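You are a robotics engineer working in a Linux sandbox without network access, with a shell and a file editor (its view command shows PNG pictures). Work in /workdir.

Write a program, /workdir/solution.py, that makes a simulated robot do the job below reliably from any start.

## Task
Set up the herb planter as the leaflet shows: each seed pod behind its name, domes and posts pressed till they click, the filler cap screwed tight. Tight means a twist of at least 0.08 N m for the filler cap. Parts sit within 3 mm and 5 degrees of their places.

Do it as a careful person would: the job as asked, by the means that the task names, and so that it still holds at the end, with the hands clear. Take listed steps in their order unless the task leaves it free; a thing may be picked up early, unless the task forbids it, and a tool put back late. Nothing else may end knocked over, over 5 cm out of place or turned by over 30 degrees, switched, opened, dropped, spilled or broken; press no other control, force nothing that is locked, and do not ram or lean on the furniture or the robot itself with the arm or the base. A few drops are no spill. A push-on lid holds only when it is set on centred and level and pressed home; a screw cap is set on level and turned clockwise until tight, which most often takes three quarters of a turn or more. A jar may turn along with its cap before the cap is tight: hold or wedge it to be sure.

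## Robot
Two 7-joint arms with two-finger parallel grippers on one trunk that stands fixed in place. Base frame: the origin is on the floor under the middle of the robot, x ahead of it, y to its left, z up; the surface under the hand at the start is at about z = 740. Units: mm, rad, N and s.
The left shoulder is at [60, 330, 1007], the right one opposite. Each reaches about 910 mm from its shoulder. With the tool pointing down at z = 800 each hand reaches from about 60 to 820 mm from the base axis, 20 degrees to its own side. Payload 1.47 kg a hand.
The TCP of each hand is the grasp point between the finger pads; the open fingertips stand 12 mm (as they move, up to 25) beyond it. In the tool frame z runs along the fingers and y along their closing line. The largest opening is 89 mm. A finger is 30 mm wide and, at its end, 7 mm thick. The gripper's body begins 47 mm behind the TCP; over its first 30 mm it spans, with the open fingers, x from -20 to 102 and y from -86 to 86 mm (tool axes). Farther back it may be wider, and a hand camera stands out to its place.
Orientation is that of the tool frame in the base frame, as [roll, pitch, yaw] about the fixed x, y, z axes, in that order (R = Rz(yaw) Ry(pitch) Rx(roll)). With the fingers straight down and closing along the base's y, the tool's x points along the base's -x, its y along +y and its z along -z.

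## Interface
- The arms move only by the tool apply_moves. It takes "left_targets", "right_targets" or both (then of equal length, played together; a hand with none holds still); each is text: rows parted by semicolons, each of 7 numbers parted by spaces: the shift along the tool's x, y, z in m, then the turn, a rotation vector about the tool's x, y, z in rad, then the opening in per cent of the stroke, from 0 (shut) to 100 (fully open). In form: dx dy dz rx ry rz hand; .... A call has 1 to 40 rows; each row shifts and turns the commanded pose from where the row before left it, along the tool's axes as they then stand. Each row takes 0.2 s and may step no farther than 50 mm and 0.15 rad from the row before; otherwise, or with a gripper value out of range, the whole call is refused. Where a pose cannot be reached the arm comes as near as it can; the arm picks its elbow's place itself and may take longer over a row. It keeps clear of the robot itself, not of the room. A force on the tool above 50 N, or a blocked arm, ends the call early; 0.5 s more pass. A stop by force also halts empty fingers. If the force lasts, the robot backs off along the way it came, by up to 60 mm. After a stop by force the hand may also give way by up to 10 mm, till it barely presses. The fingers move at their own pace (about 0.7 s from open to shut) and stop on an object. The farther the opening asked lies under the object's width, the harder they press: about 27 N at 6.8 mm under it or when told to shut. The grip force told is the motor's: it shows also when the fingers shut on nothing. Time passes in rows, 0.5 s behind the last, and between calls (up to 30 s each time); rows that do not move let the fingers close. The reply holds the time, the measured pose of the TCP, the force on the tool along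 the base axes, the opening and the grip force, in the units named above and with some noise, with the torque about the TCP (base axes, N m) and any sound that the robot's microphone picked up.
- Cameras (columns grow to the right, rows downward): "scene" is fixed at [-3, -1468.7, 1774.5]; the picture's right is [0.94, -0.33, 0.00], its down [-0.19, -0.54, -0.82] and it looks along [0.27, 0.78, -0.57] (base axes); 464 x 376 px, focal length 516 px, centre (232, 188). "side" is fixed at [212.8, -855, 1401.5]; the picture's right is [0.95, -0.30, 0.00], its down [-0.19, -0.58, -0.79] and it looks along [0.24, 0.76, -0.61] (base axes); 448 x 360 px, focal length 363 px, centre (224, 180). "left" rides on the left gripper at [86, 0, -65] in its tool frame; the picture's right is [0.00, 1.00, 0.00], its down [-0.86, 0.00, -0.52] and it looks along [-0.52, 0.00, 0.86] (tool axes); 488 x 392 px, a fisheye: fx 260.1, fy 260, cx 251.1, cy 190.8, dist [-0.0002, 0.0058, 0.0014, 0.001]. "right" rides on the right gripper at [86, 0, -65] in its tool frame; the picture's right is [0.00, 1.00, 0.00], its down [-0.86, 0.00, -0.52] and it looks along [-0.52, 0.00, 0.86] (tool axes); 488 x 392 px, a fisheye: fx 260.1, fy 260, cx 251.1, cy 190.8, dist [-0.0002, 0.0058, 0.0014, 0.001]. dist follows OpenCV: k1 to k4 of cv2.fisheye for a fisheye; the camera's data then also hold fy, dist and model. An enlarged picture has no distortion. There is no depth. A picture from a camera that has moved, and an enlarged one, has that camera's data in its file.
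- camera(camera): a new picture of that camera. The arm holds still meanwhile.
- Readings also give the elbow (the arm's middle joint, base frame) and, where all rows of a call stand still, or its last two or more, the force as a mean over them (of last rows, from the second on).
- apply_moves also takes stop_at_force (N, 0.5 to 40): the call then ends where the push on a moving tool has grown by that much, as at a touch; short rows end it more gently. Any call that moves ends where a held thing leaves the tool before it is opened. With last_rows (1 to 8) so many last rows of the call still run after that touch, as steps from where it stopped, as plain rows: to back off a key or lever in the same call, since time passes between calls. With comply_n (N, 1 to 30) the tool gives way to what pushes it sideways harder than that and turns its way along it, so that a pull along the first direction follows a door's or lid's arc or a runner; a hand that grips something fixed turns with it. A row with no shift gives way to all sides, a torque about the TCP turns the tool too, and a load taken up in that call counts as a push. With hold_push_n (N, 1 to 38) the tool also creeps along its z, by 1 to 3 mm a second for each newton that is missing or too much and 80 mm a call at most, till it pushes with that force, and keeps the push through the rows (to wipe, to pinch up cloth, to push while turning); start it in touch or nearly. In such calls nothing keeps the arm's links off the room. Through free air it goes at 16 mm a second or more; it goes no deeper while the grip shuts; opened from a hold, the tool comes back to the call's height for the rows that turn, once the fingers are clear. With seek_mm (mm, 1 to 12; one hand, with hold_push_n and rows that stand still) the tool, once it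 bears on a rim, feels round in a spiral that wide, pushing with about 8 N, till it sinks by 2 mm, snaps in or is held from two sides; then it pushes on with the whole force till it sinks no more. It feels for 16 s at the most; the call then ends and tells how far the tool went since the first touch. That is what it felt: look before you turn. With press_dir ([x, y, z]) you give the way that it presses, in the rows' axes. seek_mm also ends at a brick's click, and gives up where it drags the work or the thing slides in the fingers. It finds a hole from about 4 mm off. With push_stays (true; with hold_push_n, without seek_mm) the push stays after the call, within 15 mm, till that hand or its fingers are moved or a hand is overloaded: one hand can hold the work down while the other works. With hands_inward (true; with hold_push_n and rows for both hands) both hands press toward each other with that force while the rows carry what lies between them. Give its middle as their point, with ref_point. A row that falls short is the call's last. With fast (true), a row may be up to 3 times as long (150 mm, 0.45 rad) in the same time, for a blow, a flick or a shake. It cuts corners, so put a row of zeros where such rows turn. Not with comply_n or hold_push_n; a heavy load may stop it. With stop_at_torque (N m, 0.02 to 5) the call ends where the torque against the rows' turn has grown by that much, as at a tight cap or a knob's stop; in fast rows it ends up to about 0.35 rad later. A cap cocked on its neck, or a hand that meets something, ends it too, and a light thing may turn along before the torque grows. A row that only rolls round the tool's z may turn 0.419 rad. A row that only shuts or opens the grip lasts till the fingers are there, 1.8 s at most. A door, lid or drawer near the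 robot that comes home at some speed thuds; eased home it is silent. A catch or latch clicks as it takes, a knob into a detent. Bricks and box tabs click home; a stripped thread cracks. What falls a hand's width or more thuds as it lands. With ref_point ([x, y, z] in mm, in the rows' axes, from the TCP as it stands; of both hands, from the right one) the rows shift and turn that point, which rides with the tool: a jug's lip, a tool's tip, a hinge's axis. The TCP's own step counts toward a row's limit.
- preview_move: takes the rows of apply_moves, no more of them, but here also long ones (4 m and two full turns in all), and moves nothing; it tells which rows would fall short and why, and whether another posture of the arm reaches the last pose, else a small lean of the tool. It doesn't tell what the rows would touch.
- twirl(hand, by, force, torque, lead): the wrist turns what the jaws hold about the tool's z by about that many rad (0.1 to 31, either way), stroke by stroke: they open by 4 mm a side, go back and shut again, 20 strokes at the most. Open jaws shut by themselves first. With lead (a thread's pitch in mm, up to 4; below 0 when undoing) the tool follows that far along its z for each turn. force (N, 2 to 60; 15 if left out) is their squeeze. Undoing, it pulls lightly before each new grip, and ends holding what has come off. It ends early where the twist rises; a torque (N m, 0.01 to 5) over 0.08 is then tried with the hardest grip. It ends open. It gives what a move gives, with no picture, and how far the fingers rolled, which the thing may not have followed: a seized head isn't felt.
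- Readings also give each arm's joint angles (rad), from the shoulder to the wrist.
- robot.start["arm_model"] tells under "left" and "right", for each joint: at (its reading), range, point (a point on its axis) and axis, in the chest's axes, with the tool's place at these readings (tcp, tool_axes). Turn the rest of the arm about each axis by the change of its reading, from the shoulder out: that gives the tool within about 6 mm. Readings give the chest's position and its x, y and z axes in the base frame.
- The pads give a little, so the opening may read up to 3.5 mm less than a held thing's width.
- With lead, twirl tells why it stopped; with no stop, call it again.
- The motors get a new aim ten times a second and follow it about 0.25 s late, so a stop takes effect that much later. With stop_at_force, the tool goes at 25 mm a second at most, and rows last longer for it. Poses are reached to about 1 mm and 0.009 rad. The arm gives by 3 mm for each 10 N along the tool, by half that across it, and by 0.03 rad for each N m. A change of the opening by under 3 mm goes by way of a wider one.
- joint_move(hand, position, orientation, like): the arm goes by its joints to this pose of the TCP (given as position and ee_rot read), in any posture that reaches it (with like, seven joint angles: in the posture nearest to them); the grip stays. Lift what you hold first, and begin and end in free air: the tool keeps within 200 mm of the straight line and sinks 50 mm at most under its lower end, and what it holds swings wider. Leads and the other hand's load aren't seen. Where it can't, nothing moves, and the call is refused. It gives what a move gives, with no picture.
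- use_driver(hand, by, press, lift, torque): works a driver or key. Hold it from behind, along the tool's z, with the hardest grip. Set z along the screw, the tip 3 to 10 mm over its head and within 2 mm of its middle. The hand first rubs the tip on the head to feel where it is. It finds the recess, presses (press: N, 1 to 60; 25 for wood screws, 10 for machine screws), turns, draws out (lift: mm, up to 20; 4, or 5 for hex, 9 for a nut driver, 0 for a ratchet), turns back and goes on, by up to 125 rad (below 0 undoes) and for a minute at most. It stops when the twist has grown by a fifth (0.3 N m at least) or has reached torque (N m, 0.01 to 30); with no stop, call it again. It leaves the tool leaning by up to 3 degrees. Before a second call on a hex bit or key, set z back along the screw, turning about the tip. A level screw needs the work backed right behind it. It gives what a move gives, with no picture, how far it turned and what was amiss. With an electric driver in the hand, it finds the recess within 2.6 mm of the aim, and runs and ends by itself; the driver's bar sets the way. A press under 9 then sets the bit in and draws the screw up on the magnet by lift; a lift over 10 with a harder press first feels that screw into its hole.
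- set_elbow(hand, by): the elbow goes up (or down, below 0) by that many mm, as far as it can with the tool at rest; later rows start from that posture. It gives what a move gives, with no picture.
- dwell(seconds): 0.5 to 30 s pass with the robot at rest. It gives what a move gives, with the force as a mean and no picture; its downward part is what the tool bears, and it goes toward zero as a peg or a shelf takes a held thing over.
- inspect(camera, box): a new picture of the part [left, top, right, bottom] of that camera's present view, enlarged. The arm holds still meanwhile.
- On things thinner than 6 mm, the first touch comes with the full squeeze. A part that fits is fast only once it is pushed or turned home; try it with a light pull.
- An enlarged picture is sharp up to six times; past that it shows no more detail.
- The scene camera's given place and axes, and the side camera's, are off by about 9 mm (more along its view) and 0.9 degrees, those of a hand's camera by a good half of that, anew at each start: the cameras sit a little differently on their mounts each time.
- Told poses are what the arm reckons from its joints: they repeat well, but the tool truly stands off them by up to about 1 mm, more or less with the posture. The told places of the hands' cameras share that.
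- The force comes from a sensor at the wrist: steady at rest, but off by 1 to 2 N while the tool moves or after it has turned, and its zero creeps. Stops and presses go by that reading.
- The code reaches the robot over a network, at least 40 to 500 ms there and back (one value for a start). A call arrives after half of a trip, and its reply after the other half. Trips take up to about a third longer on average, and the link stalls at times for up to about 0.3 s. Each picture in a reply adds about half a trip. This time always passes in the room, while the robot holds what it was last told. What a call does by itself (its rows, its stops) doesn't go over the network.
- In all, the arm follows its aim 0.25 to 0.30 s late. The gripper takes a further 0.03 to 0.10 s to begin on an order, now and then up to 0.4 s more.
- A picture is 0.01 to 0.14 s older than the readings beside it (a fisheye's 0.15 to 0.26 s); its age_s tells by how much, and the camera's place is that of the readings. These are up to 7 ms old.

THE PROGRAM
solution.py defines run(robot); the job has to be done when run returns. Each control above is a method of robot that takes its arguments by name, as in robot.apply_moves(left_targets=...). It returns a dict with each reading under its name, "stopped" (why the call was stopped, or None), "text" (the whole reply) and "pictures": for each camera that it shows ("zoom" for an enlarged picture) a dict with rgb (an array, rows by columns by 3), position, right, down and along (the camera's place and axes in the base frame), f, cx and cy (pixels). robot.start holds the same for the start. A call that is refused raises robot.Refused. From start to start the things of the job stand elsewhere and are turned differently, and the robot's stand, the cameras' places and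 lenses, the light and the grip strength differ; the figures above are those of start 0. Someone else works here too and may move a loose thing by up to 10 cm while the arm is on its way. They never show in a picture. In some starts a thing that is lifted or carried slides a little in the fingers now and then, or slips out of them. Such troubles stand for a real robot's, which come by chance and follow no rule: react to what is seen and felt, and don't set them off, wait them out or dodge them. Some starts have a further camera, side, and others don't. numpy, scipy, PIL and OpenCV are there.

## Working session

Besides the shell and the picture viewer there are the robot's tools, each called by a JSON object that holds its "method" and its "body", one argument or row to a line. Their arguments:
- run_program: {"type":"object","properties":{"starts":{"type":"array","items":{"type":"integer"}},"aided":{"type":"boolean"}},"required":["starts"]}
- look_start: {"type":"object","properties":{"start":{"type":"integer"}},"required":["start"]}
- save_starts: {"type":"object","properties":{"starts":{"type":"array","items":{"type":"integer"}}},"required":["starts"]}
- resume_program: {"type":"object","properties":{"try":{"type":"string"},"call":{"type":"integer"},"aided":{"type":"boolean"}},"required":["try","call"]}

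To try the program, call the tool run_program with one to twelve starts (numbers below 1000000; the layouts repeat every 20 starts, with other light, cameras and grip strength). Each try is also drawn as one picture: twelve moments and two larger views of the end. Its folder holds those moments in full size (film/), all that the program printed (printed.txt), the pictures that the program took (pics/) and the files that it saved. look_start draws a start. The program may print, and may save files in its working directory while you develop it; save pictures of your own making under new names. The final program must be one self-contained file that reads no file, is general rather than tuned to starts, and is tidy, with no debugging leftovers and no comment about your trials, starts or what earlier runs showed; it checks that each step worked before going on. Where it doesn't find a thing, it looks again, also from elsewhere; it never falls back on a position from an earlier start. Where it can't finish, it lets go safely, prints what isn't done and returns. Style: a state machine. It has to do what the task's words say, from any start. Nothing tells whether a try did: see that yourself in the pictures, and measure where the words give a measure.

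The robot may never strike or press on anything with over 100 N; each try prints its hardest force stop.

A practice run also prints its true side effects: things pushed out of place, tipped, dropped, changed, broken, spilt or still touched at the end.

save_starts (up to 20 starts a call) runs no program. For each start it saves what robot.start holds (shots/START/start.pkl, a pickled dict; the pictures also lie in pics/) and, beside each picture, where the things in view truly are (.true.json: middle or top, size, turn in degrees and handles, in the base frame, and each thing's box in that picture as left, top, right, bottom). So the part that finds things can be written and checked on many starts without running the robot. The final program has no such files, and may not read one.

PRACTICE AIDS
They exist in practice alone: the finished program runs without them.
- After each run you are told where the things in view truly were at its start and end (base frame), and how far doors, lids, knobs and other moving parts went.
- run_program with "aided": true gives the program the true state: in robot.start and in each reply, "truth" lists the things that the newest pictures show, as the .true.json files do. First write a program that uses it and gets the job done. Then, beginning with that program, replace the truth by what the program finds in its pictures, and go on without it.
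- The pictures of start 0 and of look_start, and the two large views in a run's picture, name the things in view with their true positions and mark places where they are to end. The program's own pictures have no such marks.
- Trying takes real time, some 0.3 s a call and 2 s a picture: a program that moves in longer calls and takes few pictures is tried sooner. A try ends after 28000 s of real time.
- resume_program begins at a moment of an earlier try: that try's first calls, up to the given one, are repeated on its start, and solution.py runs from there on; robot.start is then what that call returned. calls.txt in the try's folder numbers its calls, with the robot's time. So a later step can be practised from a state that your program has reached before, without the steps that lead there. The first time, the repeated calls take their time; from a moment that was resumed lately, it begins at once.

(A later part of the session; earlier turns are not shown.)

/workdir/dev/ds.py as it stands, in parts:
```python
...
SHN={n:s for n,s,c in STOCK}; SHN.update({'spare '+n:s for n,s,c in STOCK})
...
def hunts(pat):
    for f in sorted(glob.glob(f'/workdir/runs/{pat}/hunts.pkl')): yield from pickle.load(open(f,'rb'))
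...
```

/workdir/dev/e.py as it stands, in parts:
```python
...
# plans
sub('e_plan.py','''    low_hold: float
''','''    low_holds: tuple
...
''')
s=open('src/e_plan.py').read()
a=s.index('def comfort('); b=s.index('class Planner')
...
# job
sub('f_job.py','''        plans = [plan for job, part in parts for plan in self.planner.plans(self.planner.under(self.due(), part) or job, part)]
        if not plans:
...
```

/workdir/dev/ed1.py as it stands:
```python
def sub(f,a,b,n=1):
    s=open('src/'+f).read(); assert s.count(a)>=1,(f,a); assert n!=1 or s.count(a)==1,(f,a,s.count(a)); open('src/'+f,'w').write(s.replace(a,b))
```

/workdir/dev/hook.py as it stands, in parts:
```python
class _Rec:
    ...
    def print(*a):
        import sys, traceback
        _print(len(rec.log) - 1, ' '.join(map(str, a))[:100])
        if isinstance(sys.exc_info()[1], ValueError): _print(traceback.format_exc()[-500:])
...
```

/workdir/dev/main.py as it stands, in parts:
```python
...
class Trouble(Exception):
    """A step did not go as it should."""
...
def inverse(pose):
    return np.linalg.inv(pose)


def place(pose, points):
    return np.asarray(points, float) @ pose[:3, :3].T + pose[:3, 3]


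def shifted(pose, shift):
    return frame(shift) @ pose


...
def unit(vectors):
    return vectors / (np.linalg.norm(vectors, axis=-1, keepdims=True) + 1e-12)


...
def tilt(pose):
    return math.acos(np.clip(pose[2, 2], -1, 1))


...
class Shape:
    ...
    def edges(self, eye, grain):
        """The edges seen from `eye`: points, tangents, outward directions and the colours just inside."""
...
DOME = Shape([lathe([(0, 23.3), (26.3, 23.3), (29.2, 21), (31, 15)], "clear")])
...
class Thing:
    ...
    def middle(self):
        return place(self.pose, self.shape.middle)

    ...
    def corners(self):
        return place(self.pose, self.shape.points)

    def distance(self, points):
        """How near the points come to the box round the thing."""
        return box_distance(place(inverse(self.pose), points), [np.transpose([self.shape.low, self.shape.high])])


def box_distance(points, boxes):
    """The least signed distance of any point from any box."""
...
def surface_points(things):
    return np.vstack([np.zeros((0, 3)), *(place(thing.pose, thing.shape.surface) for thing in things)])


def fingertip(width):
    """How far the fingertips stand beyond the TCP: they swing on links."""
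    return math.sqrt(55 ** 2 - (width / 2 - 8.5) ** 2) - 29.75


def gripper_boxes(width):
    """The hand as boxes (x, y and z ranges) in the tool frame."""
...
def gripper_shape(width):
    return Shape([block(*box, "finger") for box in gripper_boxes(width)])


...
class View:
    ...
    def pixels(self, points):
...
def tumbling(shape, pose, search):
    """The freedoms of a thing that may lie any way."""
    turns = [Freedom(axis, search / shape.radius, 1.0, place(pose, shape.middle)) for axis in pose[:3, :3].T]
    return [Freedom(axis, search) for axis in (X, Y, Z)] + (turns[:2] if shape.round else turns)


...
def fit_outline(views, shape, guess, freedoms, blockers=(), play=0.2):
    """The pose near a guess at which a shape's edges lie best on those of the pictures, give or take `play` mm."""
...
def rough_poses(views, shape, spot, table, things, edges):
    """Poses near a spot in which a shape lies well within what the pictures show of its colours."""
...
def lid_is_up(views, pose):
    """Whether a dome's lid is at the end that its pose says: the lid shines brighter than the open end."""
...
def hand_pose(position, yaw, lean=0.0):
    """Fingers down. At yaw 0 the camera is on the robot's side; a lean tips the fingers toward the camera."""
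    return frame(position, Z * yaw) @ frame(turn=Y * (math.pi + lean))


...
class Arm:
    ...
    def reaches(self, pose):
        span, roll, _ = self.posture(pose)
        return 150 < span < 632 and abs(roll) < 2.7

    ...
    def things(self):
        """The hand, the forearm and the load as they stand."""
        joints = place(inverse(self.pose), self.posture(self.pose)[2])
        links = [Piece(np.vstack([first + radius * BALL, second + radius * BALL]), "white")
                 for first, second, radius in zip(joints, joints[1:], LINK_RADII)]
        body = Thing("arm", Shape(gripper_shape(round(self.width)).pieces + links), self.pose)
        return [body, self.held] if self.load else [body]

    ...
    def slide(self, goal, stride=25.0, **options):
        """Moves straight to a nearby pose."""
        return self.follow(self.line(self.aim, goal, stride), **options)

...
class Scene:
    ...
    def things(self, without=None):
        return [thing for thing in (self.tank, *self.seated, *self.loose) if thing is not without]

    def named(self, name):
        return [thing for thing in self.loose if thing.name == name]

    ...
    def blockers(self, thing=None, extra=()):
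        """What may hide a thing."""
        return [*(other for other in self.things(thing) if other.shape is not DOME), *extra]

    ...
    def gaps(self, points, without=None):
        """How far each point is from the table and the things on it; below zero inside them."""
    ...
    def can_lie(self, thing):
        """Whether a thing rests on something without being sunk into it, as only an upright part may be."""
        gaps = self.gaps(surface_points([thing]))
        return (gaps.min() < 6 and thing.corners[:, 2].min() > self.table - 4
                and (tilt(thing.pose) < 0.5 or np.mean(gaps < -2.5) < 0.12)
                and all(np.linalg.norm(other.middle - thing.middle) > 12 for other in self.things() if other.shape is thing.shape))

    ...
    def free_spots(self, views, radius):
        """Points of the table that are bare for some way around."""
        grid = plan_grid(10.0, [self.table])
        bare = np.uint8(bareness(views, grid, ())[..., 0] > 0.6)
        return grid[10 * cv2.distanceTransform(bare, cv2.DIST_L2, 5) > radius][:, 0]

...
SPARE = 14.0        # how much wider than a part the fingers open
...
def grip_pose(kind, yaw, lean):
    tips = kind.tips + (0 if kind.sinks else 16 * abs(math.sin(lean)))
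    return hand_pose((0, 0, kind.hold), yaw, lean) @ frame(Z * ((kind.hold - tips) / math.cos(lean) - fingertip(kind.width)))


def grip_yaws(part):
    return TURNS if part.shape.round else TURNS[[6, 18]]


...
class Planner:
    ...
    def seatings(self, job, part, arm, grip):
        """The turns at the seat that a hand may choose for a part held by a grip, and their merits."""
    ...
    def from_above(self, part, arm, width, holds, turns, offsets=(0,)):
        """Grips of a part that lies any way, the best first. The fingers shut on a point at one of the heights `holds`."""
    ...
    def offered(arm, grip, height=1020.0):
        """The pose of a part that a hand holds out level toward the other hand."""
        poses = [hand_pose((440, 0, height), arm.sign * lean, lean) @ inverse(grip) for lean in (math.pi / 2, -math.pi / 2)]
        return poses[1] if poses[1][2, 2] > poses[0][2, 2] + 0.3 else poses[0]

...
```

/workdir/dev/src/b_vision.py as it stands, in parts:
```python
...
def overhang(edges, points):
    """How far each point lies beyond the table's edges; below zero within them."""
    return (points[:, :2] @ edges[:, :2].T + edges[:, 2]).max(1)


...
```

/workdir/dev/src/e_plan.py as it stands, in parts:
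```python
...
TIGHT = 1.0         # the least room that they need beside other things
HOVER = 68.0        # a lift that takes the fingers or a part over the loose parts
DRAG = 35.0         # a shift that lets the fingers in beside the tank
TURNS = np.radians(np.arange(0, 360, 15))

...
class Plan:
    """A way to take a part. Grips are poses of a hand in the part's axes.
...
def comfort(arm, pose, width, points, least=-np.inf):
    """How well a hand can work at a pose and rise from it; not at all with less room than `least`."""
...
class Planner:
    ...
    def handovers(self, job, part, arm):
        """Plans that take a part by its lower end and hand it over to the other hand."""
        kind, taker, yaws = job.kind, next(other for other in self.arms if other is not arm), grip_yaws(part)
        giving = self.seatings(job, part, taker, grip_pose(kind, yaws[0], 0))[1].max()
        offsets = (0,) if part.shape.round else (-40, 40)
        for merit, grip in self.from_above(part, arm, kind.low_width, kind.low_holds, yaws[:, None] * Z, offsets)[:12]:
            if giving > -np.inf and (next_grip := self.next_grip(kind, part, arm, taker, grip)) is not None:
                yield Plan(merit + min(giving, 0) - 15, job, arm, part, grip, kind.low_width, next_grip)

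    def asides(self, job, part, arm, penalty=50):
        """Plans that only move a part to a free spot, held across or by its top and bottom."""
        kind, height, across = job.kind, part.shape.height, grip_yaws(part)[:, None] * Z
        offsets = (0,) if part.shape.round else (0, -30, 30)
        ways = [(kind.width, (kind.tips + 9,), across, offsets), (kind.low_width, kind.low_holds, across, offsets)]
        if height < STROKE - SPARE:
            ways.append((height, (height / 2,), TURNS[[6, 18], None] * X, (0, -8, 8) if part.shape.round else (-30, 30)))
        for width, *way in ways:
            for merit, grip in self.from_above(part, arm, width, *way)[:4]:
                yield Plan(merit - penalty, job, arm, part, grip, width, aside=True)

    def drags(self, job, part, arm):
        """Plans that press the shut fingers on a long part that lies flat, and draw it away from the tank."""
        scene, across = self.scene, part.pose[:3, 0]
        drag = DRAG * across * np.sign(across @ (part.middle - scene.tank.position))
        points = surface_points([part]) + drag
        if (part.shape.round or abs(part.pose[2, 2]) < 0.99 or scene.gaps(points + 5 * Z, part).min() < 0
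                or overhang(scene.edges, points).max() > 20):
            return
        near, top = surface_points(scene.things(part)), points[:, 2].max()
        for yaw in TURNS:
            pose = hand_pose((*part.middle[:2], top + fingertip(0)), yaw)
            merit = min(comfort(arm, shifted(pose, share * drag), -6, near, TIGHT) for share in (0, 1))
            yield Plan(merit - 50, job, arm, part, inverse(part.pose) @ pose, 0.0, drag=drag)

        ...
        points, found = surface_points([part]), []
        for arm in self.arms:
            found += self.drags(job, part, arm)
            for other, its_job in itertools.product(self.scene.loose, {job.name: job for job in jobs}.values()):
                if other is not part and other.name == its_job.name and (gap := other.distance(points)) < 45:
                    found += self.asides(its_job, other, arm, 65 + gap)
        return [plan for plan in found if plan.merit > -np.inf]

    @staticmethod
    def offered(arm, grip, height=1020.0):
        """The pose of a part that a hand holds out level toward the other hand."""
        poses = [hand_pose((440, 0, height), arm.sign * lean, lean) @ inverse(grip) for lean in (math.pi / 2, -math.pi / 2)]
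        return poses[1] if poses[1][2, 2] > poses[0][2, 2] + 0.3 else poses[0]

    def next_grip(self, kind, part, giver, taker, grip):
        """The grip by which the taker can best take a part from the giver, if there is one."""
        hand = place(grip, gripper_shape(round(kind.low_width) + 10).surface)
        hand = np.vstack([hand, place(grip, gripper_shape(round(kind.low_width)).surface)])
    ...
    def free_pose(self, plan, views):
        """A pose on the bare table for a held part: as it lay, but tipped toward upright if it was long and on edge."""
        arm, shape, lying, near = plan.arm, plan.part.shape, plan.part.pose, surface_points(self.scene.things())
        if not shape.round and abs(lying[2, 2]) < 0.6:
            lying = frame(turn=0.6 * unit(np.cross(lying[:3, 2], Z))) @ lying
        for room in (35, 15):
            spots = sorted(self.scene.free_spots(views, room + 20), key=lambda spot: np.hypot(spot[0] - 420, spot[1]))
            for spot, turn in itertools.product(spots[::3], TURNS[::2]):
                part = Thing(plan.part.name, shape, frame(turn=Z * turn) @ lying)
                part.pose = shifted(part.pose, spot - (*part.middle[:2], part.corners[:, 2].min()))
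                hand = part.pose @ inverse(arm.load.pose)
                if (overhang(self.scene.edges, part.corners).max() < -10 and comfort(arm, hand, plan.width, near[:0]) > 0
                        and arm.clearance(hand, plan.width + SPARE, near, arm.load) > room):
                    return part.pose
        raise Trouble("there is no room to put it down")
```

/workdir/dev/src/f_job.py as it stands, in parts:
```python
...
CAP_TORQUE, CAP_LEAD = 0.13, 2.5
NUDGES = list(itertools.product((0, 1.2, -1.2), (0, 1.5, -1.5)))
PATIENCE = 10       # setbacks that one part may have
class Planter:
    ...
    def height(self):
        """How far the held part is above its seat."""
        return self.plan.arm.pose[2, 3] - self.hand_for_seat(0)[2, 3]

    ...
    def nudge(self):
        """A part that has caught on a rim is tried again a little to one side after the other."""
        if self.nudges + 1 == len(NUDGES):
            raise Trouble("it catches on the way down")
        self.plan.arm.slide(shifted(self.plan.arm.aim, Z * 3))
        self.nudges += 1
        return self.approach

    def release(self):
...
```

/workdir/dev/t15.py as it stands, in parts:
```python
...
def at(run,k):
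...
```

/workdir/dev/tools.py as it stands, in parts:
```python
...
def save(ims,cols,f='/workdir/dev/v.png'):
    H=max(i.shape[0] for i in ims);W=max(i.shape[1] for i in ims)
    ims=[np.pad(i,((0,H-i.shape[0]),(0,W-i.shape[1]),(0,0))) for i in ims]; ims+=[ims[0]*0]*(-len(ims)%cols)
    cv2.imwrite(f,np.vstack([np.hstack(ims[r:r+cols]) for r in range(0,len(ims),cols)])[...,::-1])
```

View /workdir/dev/v.png

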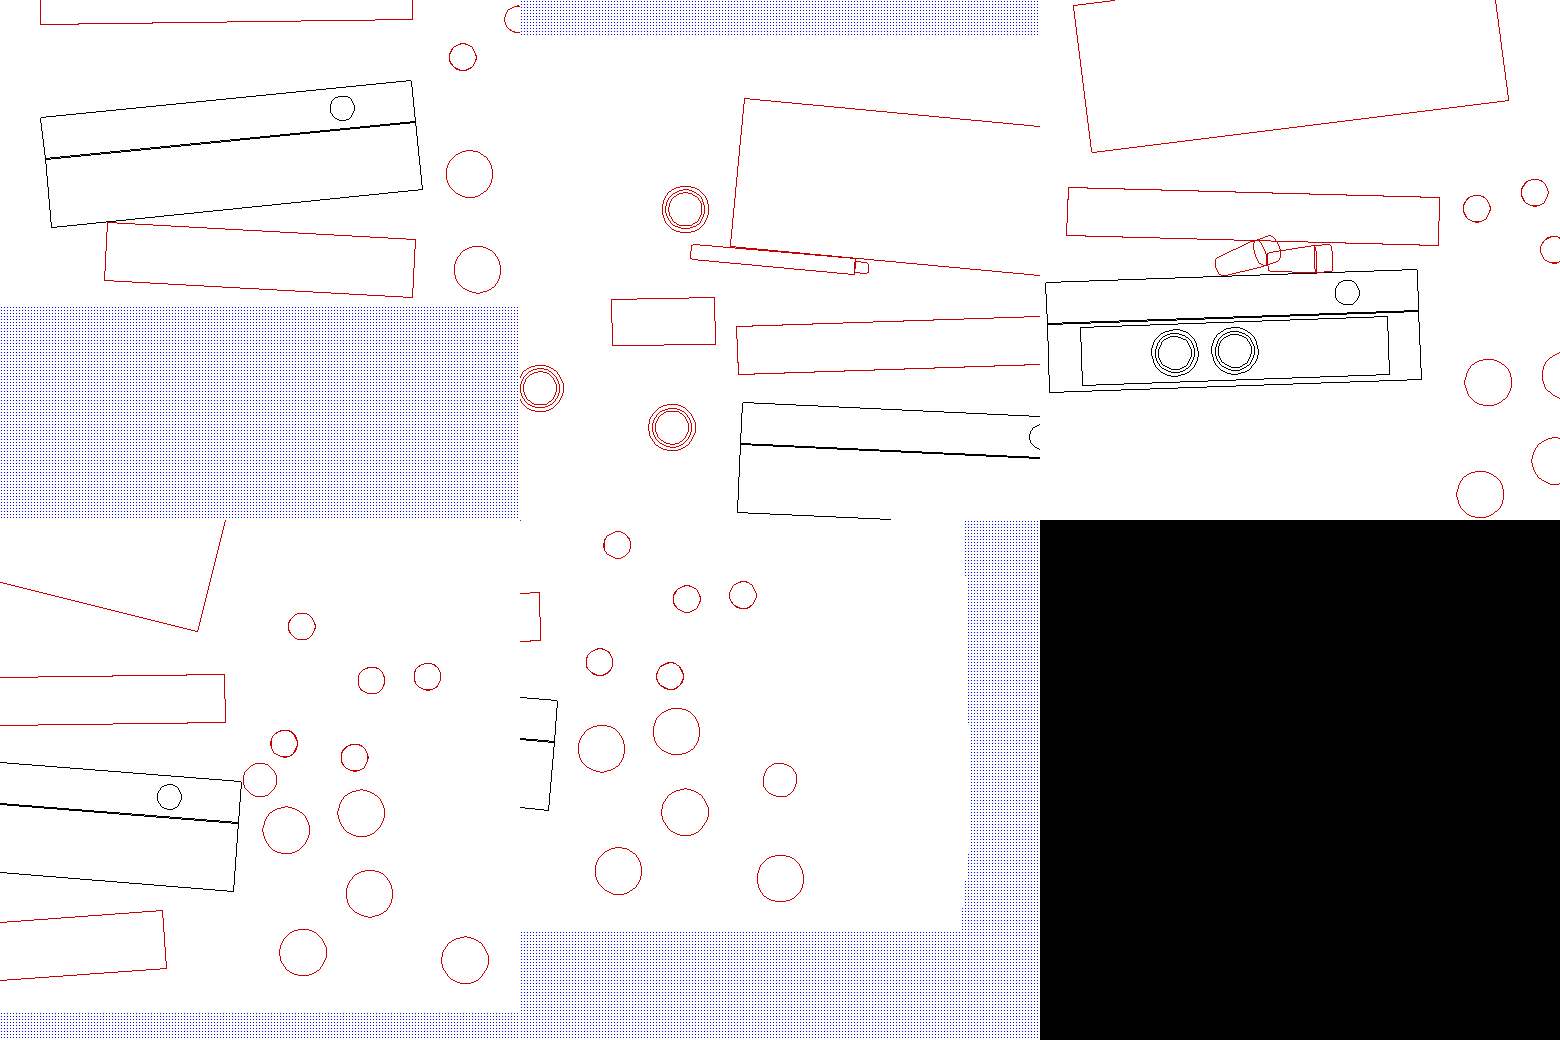

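```bash
cd /workdir/dev && export OMP_NUM_THREADS=1 && cp -r src src_025 && python - <<'EOF'
from ed1 import sub
s=open('src/e_plan.py').read()
a=s.index('    def drags(self'); b=s.index('    @staticmethod\n    def offered')
s=s[:a]+'''    def drags(self, job, part, arm, points, penalty=50):
        """Plans that press the shut fingers on a long part that lies flat, and draw it sideways away from the points."""
        scene, top = self.scene, part.corners[:, 2].max()
        if part.shape.radius < 80 or top > scene.table + 25:
            return
        across = unit(np.cross(part.pose[:3, np.argmax(part.shape.high - part.shape.low)], Z))
        poses = [hand_pose((*part.middle[:2], top + fingertip(0)), yaw) for yaw in TURNS]
        near = surface_points(scene.things(part))
        for drag in np.outer(DRAGS, across):
            gain = part.distance(points - drag) - part.distance(points)
            if (gain > 8 and scene.gaps(surface_points([part]) + drag + 5 * Z, part).min() > 0
                    and overhang(scene.edges, (part.middle + drag)[None]) < -12):
                for pose in poses:
                    merit = min(comfort(arm, shifted(pose, share * drag), -6, near, TIGHT) for share in (0, 1))
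                    merit += 0.2 * gain - 10 * abs(across @ pose[:3, 1]) * part.shape.round - penalty
                    yield Plan(merit, job, arm, part, inverse(part.pose) @ pose, 0.0, drag=drag)

    def clearings(self, jobs, job, part):
        """Plans that make room round a hemmed-in part: it is dragged into the open, or a neighbour is moved away."""
        points, found = surface_points([part]), []
        for arm in self.arms:
            found += self.drags(job, part, arm, surface_points(self.scene.things(part)))
            for other, its_job in itertools.product(self.scene.loose, {job.name: job for job in jobs}.values()):
                if other is not part and other.name == its_job.name and (gap := other.distance(points)) < 45:
                    found += [*self.asides(its_job, other, arm, 65 + gap), *self.drags(its_job, other, arm, points, 65 + gap)]
        return [plan for plan in found if plan.merit > -np.inf]

'''+s[b:]
open('src/e_plan.py','w').write(s)
sub('e_plan.py','DRAG = 35.0         # a shift that lets the fingers in beside the tank\n','DRAGS = (35.0, -35.0, 20.0, -20.0)\n')
EOF
sed -n 1,30p replay.py; cat mk.sh; grep -n "def overhang" -A6 src/b_vision.py
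```

```text
from tools import *
import types,os
class End(Exception): pass
def rundir(key): return sorted(glob.glob(f'/workdir/runs/*{key}*'))[-1] if not os.path.isdir(f'/workdir/runs/{key}') else f'/workdir/runs/{key}'
class Fake:
    class Refused(Exception): pass
    def __init__(s,key,upto=None):
        s.dir=rundir(key); s.log=pickle.load(open(s.dir+'/log.pkl','rb')); s.start=s.log[0][2]; s.k=0; s.upto=upto or len(s.log)-1
    def __getattr__(s,name):
        def f(**k):
            if s.k>=s.upto: raise End()
            s.k+=1; n,a,r=s.log[s.k]
            if n!=name: print('MISMATCH at',s.k,n,name); raise End()
            if isinstance(r,str): raise s.Refused(r)
            return r
        return f
def module(key,current=False):
    if current: return main
    src=open(rundir(key)+'/solution.py').read().split('class _Rec')[0]
    m=types.ModuleType('sol'); sys.modules['sol']=m; exec(compile(src,rundir(key)+'/solution.py','exec'),m.__dict__); return m
def replay(key,upto=None,current=False,patch=None):
    m=module(key,current); R=Fake(key,upto); fits=[]; views=[]
    fo=m.fit_outline
    def spy(V,shape,guess,fr,blockers=(),**kw):
        f=fo(V,shape,guess,fr,blockers,**kw); fits.append(dict(k=R.k,views=V,shape=shape,guess=guess,fr=fr,fit=f,blockers=[m.Thing(b.name,b.shape,b.pose.copy()) for b in blockers],who=[sys._getframe(d).f_code.co_name for d in (1,2,3)])); return f
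    vw=m.Arm.view
    if not patch or getattr(patch,'spy',False): m.fit_outline=spy
    def spyv(self,*a,**k):
        v=vw(self,*a,**k); v.k=R.k; (views.append(v) if m.fit_outline is spy else None); return v
    m.Arm.view=spyv
cd /workdir/dev; cat src/*.py hook.py > ../solution.py
if [ -n "$1" ]; then echo "RESUME = ('$1', $2)" >> ../solution.py; else echo "RESUME = None" >> ../solution.py; fi
python -m py_compile ../solution.py
311:def overhang(edges, points):
312-    """How far each point lies beyond the table's edges; below zero within them."""
313-    return (points[:, :2] @ edges[:, :2].T + edges[:, 2]).max(1)
314-
315-
316-def presence(views, points, colour, things, edges):
317-    """For each point of a grid, how well the pictures agree on something of a colour there that is not yet known.
```

```bash
cd /workdir/dev && export OMP_NUM_THREADS=1 && head -8 tools.py; time python t15.py 025_start66:55:deck 025_start67:116:post "025_start69:246:sage pod"; cat > t16.py <<'EOF'
from t15 import *
sc,pl,jobs=at('025_start64',110); job=[j for j in jobs if j.name=='filler cap'][0]; part=sc.named('filler cap')[-1]; kind=job.kind
for arm in pl.arms:
    taker=[a for a in pl.arms if a is not arm][0]
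    ways=pl.from_above(part,arm,kind.low_width,kind.low_holds,grip_yaws(part)[:,None]*Z)
    print(arm.side,len(ways),pl.seatings(job,part,taker,grip_pose(kind,0,0))[1].max())
    for merit,grip in ways[:4]:
        hand=place(grip,gripper_shape(round(kind.low_width)+10).surface); hand=np.vstack([hand,place(grip,gripper_shape(round(kind.low_width)).surface)])
        off=pl.offered(arm,grip); print(round(merit),grip[:3,3].round(1),grip[:3,2].round(2),hand[:,2].max().round(1),off[:3,2].round(2))
        out=[]
        for yaw in grip_yaws(part):
            ng=shifted(grip_pose(kind,yaw,0),Z*5); pose=off@ng
            out.append((int(taker.reaches(pose)),round(box_distance(place(inverse(ng),hand),gripper_boxes(kind.width)+gripper_boxes(kind.width+SPARE)),1)))
        print(out)
EOF
python t16.py
```

```text
import sys, pickle, json, glob, importlib, numpy as np, cv2
src=''.join(open(f).read() for f in sorted(glob.glob('/workdir/dev/src/*.py')))
import os as _os
open('/workdir/dev/main.%d'%_os.getpid(),'w').write(src); _os.replace('/workdir/dev/main.%d'%_os.getpid(),'/workdir/dev/main.py')
sys.path.insert(0,'/workdir/dev')
from main import *
import main
np.set_printoptions(suppress=True,linewidth=200,precision=2)
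025_start66 55 deck [325. -47. 748.] tilt 0.00
    r deck (325, -47, 748) drag -34 [-20.   1.   0.]
    l deck (325, -47, 748) drag -34 [-20.   1.   0.]
025_start67 116 post [726. 140. 750.] tilt 1.57
    l post (726, 140, 750) drag -77 [-20.   2.   0.]
025_start69 246 sage pod [ 503. -126.  753.] tilt 1.50
    r lamp bar (546, -79, 750) drag -55 [35. -1.  0.]
    l lamp bar (546, -79, 750) drag -54 [35. -1.  0.]
right 100 -inf
12 [  0.    0.  -18.6] [0. 0. 1.] 6.0 [-0.  1. -0.]
[(1, 2.5), (1, 2.5), (1, 2.5), (1, 2.5), (1, 2.5), (1, 2.5), (1, 2.5), (1, 2.5), (1, 2.8), (1, 2.5), (0, 2.5), (0, 2.5), (0, 2.5), (1, 2.5), (1, 2.5), (1, 2.5), (1, 2.5), (1, 2.5), (1, 2.5), (1, 2.5), (1, 2.8), (1, 2.5), (1, 2.5), (1, 2.5)]
12 [  0.    0.  -18.6] [0. 0. 1.] 6.0 [-0.  1. -0.]
[(1, 2.5), (1, 2.5), (1, 2.5), (1, 2.5), (1, 2.5), (1, 2.5), (1, 2.5), (1, 2.5), (1, 2.5), (1, 2.8), (1, 2.5), (0, 2.5), (0, 2.5), (0, 2.5), (1, 2.5), (1, 2.5), (1, 2.5), (1, 2.5), (1, 2.5), (1, 2.5), (1, 2.5), (1, 2.8), (1, 2.5), (1, 2.5)]
12 [  0.    0.  -18.6] [0. 0. 1.] 6.0 [-0.  1. -0.]
[(1, 2.5), (1, 2.5), (1, 2.5), (1, 2.5), (1, 2.5), (1, 2.5), (1, 2.5), (1, 2.8), (1, 2.5), (0, 2.5), (0, 2.5), (0, 2.5), (1, 2.5), (1, 2.5), (1, 2.5), (1, 2.5), (1, 2.5), (1, 2.5), (1, 2.5), (1, 2.8), (1, 2.5), (1, 2.5), (1, 2.5), (1, 2.5)]
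12 [  0.    0.  -18.6] [0. 0. 1.] 6.0 [-0.  1. -0.]
[(1, 2.5), (1, 2.5), (1, 2.5), (1, 2.5), (1, 2.5), (1, 2.5), (1, 2.5), (1, 2.5), (1, 2.5), (1, 2.5), (1, 2.8), (1, 2.5), (0, 2.5), (0, 2.5), (0, 2.5), (1, 2.5), (1, 2.5), (1, 2.5), (1, 2.5), (1, 2.5), (1, 2.5), (1, 2.5), (1, 2.8), (1, 2.5)]
left 0 11.999956520283076
real	0m7.489s
user	0m6.899s
sys	0m0.209s
```

```bash
cd /workdir/dev && export OMP_NUM_THREADS=1 && python - <<'EOF'
from ed1 import sub
sub('e_plan.py','''        giving = self.seatings(job, part, taker, grip_pose(kind, yaws[0], 0))[1].max()
        offsets = (0,) if part.shape.round else (-40, 40)
''','''        giving = self.seatings(job, part, taker, grip_pose(kind, yaws[0], 0))[1].max()
        if tilt(part.pose) > 0.9:       # a hand that cannot reach the seat can still stand the part up on the table
            giving = max(giving, -20)
        offsets = (0,) if part.shape.round else (-40, 40)
''')
sub('e_plan.py','''        for room in (35, 15):
            spots = sorted(self.scene.free_spots(views, room + 20), key=lambda spot: np.hypot(spot[0] - 420, spot[1]))
''','''        wanted = place(self.scene.tank.pose, (0, plan.job.spot[1], 0))
        for room in (35, 15):
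            spots = sorted(self.scene.free_spots(views, room + 20), key=lambda spot: np.linalg.norm(spot - wanted))
''')
sub('f_job.py','''        """A part that has caught on a rim is tried again a little to one side after the other."""
        if self.nudges + 1 == len(NUDGES):
            raise Trouble("it catches on the way down")
        self.plan.arm.slide(shifted(self.plan.arm.aim, Z * 3))
        self.nudges += 1
        return self.approach
''','''        """A part that has caught on a rim is measured anew, then tried a little to one side after the other."""
        arm = self.plan.arm
        if self.nudges + 1 == len(NUDGES):
            raise Trouble("it catches on the way down")
        self.nudges += 1
        arm.slide(shifted(arm.aim, Z * (self.plan.job.kind.entry + 28 - self.height())), 8, rest=2)
        return self.align if self.plan.part.shape.round else self.watch
''')
sub('f_job.py','NUDGES = list(itertools.product((0, 1.2, -1.2), (0, 1.5, -1.5)))','NUDGES = [(0, 0), (0, 0), (0, 1.5), (0, -1.5), (1.2, 0), (-1.2, 0)]')
sub('e_plan.py','offsets = (0,) if part.shape.round else (0, -30, 30)\n','offsets = (0,) if part.shape.round else (0, -30, 30, -60, 60)\n')
EOF
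python t15.py 025_start66:55:deck "025_start64:71:filler cap" "025_start64:110:filler cap"; cat t11.py; python ds.py 2>&1 | head -3; cat ds.py
```

```text
025_start66 55 deck [325. -47. 748.] tilt 0.00
    r deck (325, -47, 748) aside -79 
    l deck (325, -47, 748) aside -79 
    r deck (325, -47, 748) drag -34 [-20.   1.   0.]
    l deck (325, -47, 748) drag -34 [-20.   1.   0.]
025_start64 71 filler cap [ 561. -326.  749.] tilt 3.14
    r filler cap (561, -326, 749) over -55 
    r filler cap (561, -326, 749) aside -70 
025_start64 110 filler cap [ 480. -530.  749.] tilt 3.13
    r filler cap (480, -530, 749) over -23 
    r filler cap (480, -530, 749) aside -38 
from ds import *
import time
for h in hunts(sys.argv[1]):
    for c in h['close']:
        if c['found'] is None and len(sys.argv)<4: continue
        if len(sys.argv)>2 and sys.argv[2] not in c['name']: continue
        sc,vs=scene(c); shape=SHN[c['name']]; t=time.time(); th=sc.identify(vs,c['name'],shape,c['spot']); f=c['found']
        q=th and fit_outline(vs,shape,th.pose,tumbling(shape,th.pose,0),sc.blockers()).quality
        print(h['run'][-2:],c['k'],c['name'],'old',f is not None and (place(f,shape.middle).round(),round(tilt(f),2)),'new',th and (th.middle.round(),round(tilt(th.pose),2),round(q,2)),'%.0fs'%(time.time()-t),flush=True)
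# ds.py RUN... : snapshots of every hunt, and fits.pkl
from replay import *
import io,contextlib
def pv(v): return (v.lens,v.tool,v.pose.copy(),v.width,np.float16(v.tones))
def snap(key):
    key,upto=(key.split(":")+[0])[:2]; upto=int(upto) or None
    H=[]
    def patch(m,R,P):
        hunt=m.Planter.hunt; ident=m.Scene.identify
        def truth():
            out={}
            for j in range(max(R.k-18,0),R.k+1):
                r=R.log[j][2]
                if isinstance(r,dict):
                    for t in r.get('truth',[]): out[(t['name'],tuple(round(c/6) for c in t['centre']))]=t
            return list(out.values())
        def state(sc): return dict(tank=sc.tank.pose.copy(),edges=sc.edges,seated=[(t.name,t.pose.copy()) for t in sc.seated],loose=[(t.name,t.pose.copy()) for t in sc.loose])
        def hunt_(self):
            miss=[(n,c) for n,s,c in self.scene.missing()]
            if miss: H.append(dict(run=key,k=R.k,miss=miss,views=[pv(v) for v in self.views],truth=truth(),close=[],**state(self.scene)))
            return hunt(self)
        hunt_.__name__='hunt'
        def ident_(self,views,name,shape,spot,guesses=()):
            st=state(self); th=ident(self,views,name,shape,spot,guesses)
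            if H: H[-1]['close'].append(dict(k=R.k,name=name,spot=spot,views=[pv(v) for v in views],found=th and th.pose.copy(),**st))
            return th
        m.Planter.hunt=hunt_; m.Scene.identify=ident_
    with contextlib.redirect_stdout(io.StringIO()): m,R,P,fits,views=replay(key,upto,patch=patch)
    for F in fits: F['sn']=shapename(m,F['shape'])
    pickle.dump(H,open(rundir(key)+'/hunts.pkl','wb')); print(key,R.k,len(H))
SHN={n:s for n,s,c in STOCK}; SHN.update({'spare '+n:s for n,s,c in STOCK})
def scene(h):
    sc=Scene.__new__(Scene); sc.tank=Thing('tank',TANK,h['tank']); sc.table=h['tank'][2,3]; sc.edges=h['edges']
    sc.seated=[Thing(n,SHN[n],p) for n,p in h['seated']]; sc.loose=[Thing(n,SHN[n],p) for n,p in h['loose']]
    vs=[]
    for lens,tool,pose,w,tones in h['views']: v=View(lens,tool,inverse(tool)@pose,w); v.tones=np.float32(tones); vs.append(v)
    return sc,vs
def hunts(pat):
    for f in sorted(glob.glob(f'/workdir/runs/{pat}/hunts.pkl')): yield from pickle.load(open(f,'rb'))
if __name__=='__main__':
    for k in sys.argv[1:]: snap(k)
```

```bash
cd /workdir/dev && export OMP_NUM_THREADS=1 && cat > t17.py <<'EOF'
from ds import *
for h in hunts(sys.argv[1]):
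    print(h['run'],h['k'],h['miss'],[(t['name'],np.round(t['centre']).astype(int).tolist()) for t in h['truth'] if any(t['name'].split()[-1] in n or n.split()[-1] in t['name'] for n,c in h['miss'])][:7])
    for c in h['close']: print('    ',c['k'],c['name'],c['spot'].round(),None if c['found'] is None else (place(c['found'],SHN[c['name']].middle).round(),round(tilt(c['found']),2)))
EOF
python t17.py 025_start60; python t17.py 025_start68; sed -n 316,429p src/b_vision.py
```

```text
025_start60 133 [('net pot', 1)] [('net pot', [445, 66, 825]), ('net pot', [473, 366, 767]), ('net pot', [392, 207, 767]), ('net pot', [739, 267, 767]), ('net pot', [468, 228, 767])]
     142 net pot [443.  66. 818.] (array([445.,  66., 825.]), 1.68)
025_start60 199 [('net pot', 1)] [('net pot', [437, 79, 795]), ('net pot', [459, 57, 832]), ('net pot', [392, 207, 767]), ('net pot', [739, 267, 767]), ('net pot', [468, 228, 767])]
     208 net pot [458.  53. 818.] None
     216 net pot [461. 218. 749.] None
     224 net pot [520. 223. 749.] None
     234 net pot [593. -84. 749.] None
025_start60 255 [('net pot', 1)] [('net pot', [437, 79, 795]), ('net pot', [459, 57, 832]), ('net pot', [392, 207, 767]), ('net pot', [739, 267, 767]), ('net pot', [468, 228, 767])]
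     263 net pot [457.  54. 818.] None
     271 net pot [518. 226. 749.] None
     281 net pot [276. -21. 768.] None
     290 net pot [581.  18. 749.] None
025_start68 111 [('lamp bar', 1), ('net pot', 1)] [('net pot', [472, 401, 767]), ('net pot', [499, 173, 758]), ('net pot', [415, 300, 767]), ('net pot', [407, 51, 795]), ('net pot', [337, 400, 767]), ('lamp bar', [565, -51, 750])]
     119 lamp bar [567. -31. 749.] (array([565., -51., 750.]), 0.0)
     129 net pot [503. 172. 768.] (array([498., 174., 758.]), 1.34)
025_start68 157 [('net pot', 1)] [('net pot', [472, 401, 767]), ('net pot', [300, 0, 758]), ('net pot', [415, 300, 767]), ('net pot', [407, 51, 795]), ('net pot', [337, 400, 767])]
     166 net pot [296.   2. 749.] (array([300.,   0., 758.]), 1.34)
025_start68 223 [('dome', 1)] [('grow dome', [316, 373, 763]), ('grow dome', [322, -306, 755]), ('grow dome', [338, -435, 755])]
     233 dome [323. 359. 792.] (array([315., 373., 764.]), 1.57)
025_start68 264 [('dome', 1)] [('grow dome', [316, 373, 763]), ('grow dome', [322, -306, 755]), ('grow dome', [338, -435, 755])]
     273 dome [ 410. -111.  840.] (array([ 411., -112.,  828.]), 0.0)
025_start68 317 [('dome', 1)] [('grow dome', [291, -1, 763]), ('grow dome', [322, -306, 755]), ('grow dome', [338, -435, 755])]
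     325 dome [291.  -2. 768.] None
     333 dome [ 476. -149.  818.] None
     341 dome [474. -64. 818.] None
     351 dome [463.   1. 818.] None
025_start68 370 [('dome', 1)] [('grow dome', [291, -1, 763]), ('grow dome', [322, -306, 755]), ('grow dome', [338, -435, 755])]
     378 dome [286.  -2. 749.] None
     386 dome [ 471. -154.  818.] None
     394 dome [474. -62. 818.] None
     404 dome [ 415. -167.  818.] None
025_start68 423 [('dome', 1)] [('grow dome', [291, -1, 763]), ('grow dome', [322, -306, 755]), ('grow dome', [338, -435, 755])]
     432 dome [291.  -2. 768.] None
     440 dome [ 476. -151.  818.] None
     448 dome [473. -67. 818.] None
     458 dome [463.  -0. 818.] None
025_start68 477 [('dome', 1)] [('grow dome', [291, -1, 763]), ('grow dome', [322, -306, 755]), ('grow dome', [338, -435, 755])]
     486 dome [287.  -1. 749.] (array([291.,  -1., 764.]), 1.57)
def presence(views, points, colour, things, edges):
    """For each point of a grid, how well the pictures agree on something of a colour there that is not yet known.

    What is seen against a known thing counts little, and nothing if that thing may look the same.
    """
    tone = np.float32([COLOURS[colour][:3]]) @ TO_TONE
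    holes = [Thing("holes", thing.shape.shadows, thing.pose) for thing in things if thing.shape.holes]
    alike = [thing for thing in (*things, *holes)
             if thing.shape is LEAFLET or any(unlikeness(tone, piece.colour) < 0.1 for piece in thing.shape.pieces)]
    shown = np.array([view.sample(np.float32(likeness(cv2.GaussianBlur(view.tones, (0, 0), 0.8), colour)),
                                  view.pixels(points)) for view in views])
    likely = shown.sum(0) > 0.8
    likely[likely] = overhang(edges, points[likely]) < 15
    spots, total, weight = points[likely], 0.2, 1.0
    for view, values in zip(views, shown):
        beyond = view.eye + 2 * (spots - view.eye)
        telling = view.sees(spots, [thing for thing in things if thing.shape is not DOME]) * view.sees(beyond, alike)
        if colour in ("metal", "slate"):
            telling = telling * np.where(view.sees(beyond, things), 1.0, 0.15)
        total, weight = total + telling * values[likely], weight + telling
    result = np.zeros(likely.shape, np.float32)
    result[likely] = total / weight
    return result


def rough_poses(views, shape, spot, table, things, edges):
    """Poses near a spot in which a shape lies well within what the pictures show of its colours."""
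    random = np.random.default_rng(0)
    reach = 1.3 * shape.radius + 22
    step = min(5.0, reach / 20)
    low = np.maximum(spot - reach, (-np.inf, -np.inf, table - 0.01))
    grid = np.stack(np.meshgrid(*(np.arange(a, b, step) for a, b in zip(low, spot + reach)), indexing="ij"), -1)
    maps = {colour: presence(views, grid, colour, things, edges) for colour in {piece.colour for piece in shape.pieces}}
    probes = []
    for piece in shape.pieces:
        first, second = random.choice(piece.points, (2, 120 // len(shape.pieces)))
        volume = maps[piece.colour] + 0.5 * np.max(list(maps.values()), 0)
        probes.append((volume, first + random.beta(0.4, 0.4, (len(first), 1)) * (second - first) - shape.middle))
    halo = random.choice(shape.surface, 60) - shape.middle
    halo += 14 * unit((halo / (shape.high - shape.low)) ** 3)
    probes.append((-0.5 * len(shape.pieces) * np.max(list(maps.values()), 0), halo))
    swarms, size, kept = 24, 120, 12
    middles = spot + random.normal(0, shape.radius * np.array([0.35, 0.35, 0.1]), (swarms * size, 3))
    turns = Rotation.from_quat(random.normal(size=(20 * len(middles), 4)))
    heights = np.abs(turns.as_matrix()[:, 2]) @ (shape.high - shape.low)
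    turns = turns[np.sort(np.argsort(heights ** 3 * random.random(len(heights)))[:len(middles)])]
    for spread in (0, *np.geomspace(0.25 * shape.radius, 0.5, 25)):
        scatter = spread * random.random((len(middles), 1)) * (np.arange(len(middles))[:, None] % size >= kept)
        middles = middles + scatter * random.normal(size=middles.shape)
        turns = Rotation.from_rotvec(1.5 * scatter / shape.radius * random.normal(size=middles.shape)) * turns
        middles[:, 2] = np.maximum(middles[:, 2], table - (turns.as_matrix()[:, 2] @ (shape.points - shape.middle).T).min(1))
        scores = sum(map_coordinates(volume, ((turns.as_matrix() @ points.T).transpose(1, 0, 2)
                                              + (middles - low).T[..., None]) / step, order=1).mean(1)
                     for volume, points in probes)
        best = np.argsort(-scores.reshape(swarms, size))[:, :kept] + size * np.arange(swarms)[:, None]
        best = np.tile(best, size // kept).ravel()
        middles, turns, scores = middles[best], turns[best], scores[best]
    found = [frame(middles[best], turns[best].as_rotvec()) for best in size * np.argsort(-scores[::size])]
    level = [frame(found[0][:3, 3], Z * heading(found[0]))]
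    if shape.height < 2 * shape.high[0] and shape.round:
        level += [level[0] @ frame(turn=Z * yaw) @ frame(turn=Y * math.pi / 2) for yaw in np.arange(7) * math.pi / 7]
    poses = []
    for middle, flip in itertools.product(level + found, (0, math.pi)):
        pose = middle @ frame(turn=flip * Y) @ frame(-shape.middle)
        if all(pose[:3, 2] @ other[:3, 2] < 0.93 or np.linalg.norm(place(pose - other, shape.middle)) > 10 for other in poses):
            poses.append(pose)
    return poses[:2 * len(level) + 10]


def lid_is_up(views, pose):
    """Whether a dome's lid is at the end that its pose says: the lid shines brighter than the open end."""
    def brightness(height):
        points = place(pose, np.vstack([ring(radius, (0, 0, height)) for radius in (8, 13, 17)]))
        return sum(view.sample(view.tones, view.pixels(points)[None])[..., 0].mean() for view in views)

    return brightness(DOME.height - 2) > brightness(2)


def calibrate(views, mount, tank):
    """A hand camera's true mount and the tank's pose, from views of the tank and of the open fingers."""
    scale = np.array([1, 1, 1, 0.003, 0.003, 0.003, 1, 1, 1, 0.003])
    sigma = np.array([4, 4, 4, 4, 4, 4, 100, 100, 10, 100])
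    state = np.zeros(10)

    def apply(values):
        change = values * scale
        for view in views:
            view.mount(mount @ frame(change[:3], change[3:6]))
        return mount @ frame(change[:3], change[3:6]), tank @ frame(change[6:9], Z * change[9])

    def misses(values, sightings):
        pose = apply(values)[1]
        terms = [((edges.view.pixels(place(pose if on_tank else edges.view.tool, points)) - found)
                  * edges.normals).sum(1) * weight for edges, on_tank, points, found, weight in sightings]
        return np.concatenate(terms + [values / sigma * 0.3])

    for spread, with_fingers in ((3, False), (2, False), (1, False), (4, True), (1.5, True), (1, True)):
        pose, sightings = apply(state)[1], []
        for view in views:
            own = Fit(pose, 1.0) if with_fingers else fit_outline([view], TANK, pose, resting(TANK, pose, 12, 10.0))
            models = [(False, view.tool, Edges(view, finger_edges(view.width), view.tool, 6))] if with_fingers else []
            if own.quality > 0.3:
                outline = TANK.edges(place(inverse(own.pose), view.eye), 0.015)
                models.append((True, own.pose, Edges(view, outline, own.pose, 4, ())))
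            for on_tank, at, edges in (model for model in models if len(model[2].points) >= 8):
                offset, merit = edges.nearest(1.5 if on_tank else spread)
                sightings.append((edges, on_tank, place(inverse(at), edges.points),
                                  edges.pixels + offset[:, None] * edges.normals, np.sqrt(merit)))
        state = least_squares(misses, state, loss="cauchy", f_scale=0.5 * spread, args=(sightings,)).x
    ends = np.cumsum([len(sighting[2]) for sighting in sightings])
    terms = np.split(misses(state, sightings), ends)
    quality = min(np.mean((np.abs(term) < 1.0) & (sighting[4] > 0))
                  for term, sighting in zip(terms, sightings) if sighting[1])
    return *apply(state), quality
```

```bash
cd /workdir/dev && export OMP_NUM_THREADS=1 && cat > t18.py <<'EOF'
from ds import *
ims=[]
for pat,k in (('025_start60',208),('025_start68',325)):
    c=[c for h in hunts(pat) for c in h['close'] if c['k']==k][0]
    sc,vs=scene(c); shape=SHN[c['name']]; blockers=sc.blockers(); spot=c['spot']
    res=[]
    for pose in rough_poses(vs,shape,spot,sc.table,sc.things(),sc.edges):
        for search in (7,2):
            fit=fit_outline(vs,shape,pose,tumbling(shape,pose,search),blockers); pose=fit.pose
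        th=Thing('x',shape,pose); g=sc.gaps(surface_points([th]))
        res.append((fit.support,fit.quality,th.middle.round(),round(tilt(pose),2),sc.can_lie(th),round(g.min(),1),round(np.mean(g<-2.5),2),shape is DOME and lid_is_up(vs,pose),pose))
    res.sort(key=lambda r:-r[0])
    for r in res[:6]: print('%.0f %.2f'%r[:2],*r[2:-1])
    for v in vs:
        im=np.ascontiguousarray(v.lens['rgb']).copy()
        pts=shape.edges(place(inverse(res[0][-1]),v.eye),0.004)[0]
        for p in v.pixels(place(res[0][-1],pts)): cv2.circle(im,tuple(np.int32(p.round()).tolist()),0,(255,0,0))
        ims.append(cv2.resize(im,(380,380)))
save(ims,4)
EOF
python t18.py
```

```text
-157 0.27 [452.  75. 820.] 2.98 False -13.1 0.51 False
-295 0.24 [454.  65. 825.] 0.24 True -7.7 0.11 False
-300 0.21 [443.  75. 821.] 2.26 False -12.0 0.34 False
-331 0.21 [445.  55. 820.] 1.96 False -8.4 0.25 False
-336 0.24 [442.  71. 824.] 0.91 True -9.7 0.09 False
-352 0.21 [450.  69. 826.] 2.14 False -12.0 0.2 False
444 0.79 [291.  -1. 764.] 1.58 True 1.4 0.0 False
431 0.78 [290.  -1. 764.] 1.59 True 0.9 0.0 False
410 0.77 [291.  -1. 764.] 1.58 True 1.2 0.0 False
122 0.58 [288.   1. 764.] 1.61 True 1.3 0.0 False
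48 0.53 [287.   1. 764.] 1.54 True 1.1 0.0 False
-34 0.48 [287.   1. 764.] 1.58 True 1.5 0.0 False
```

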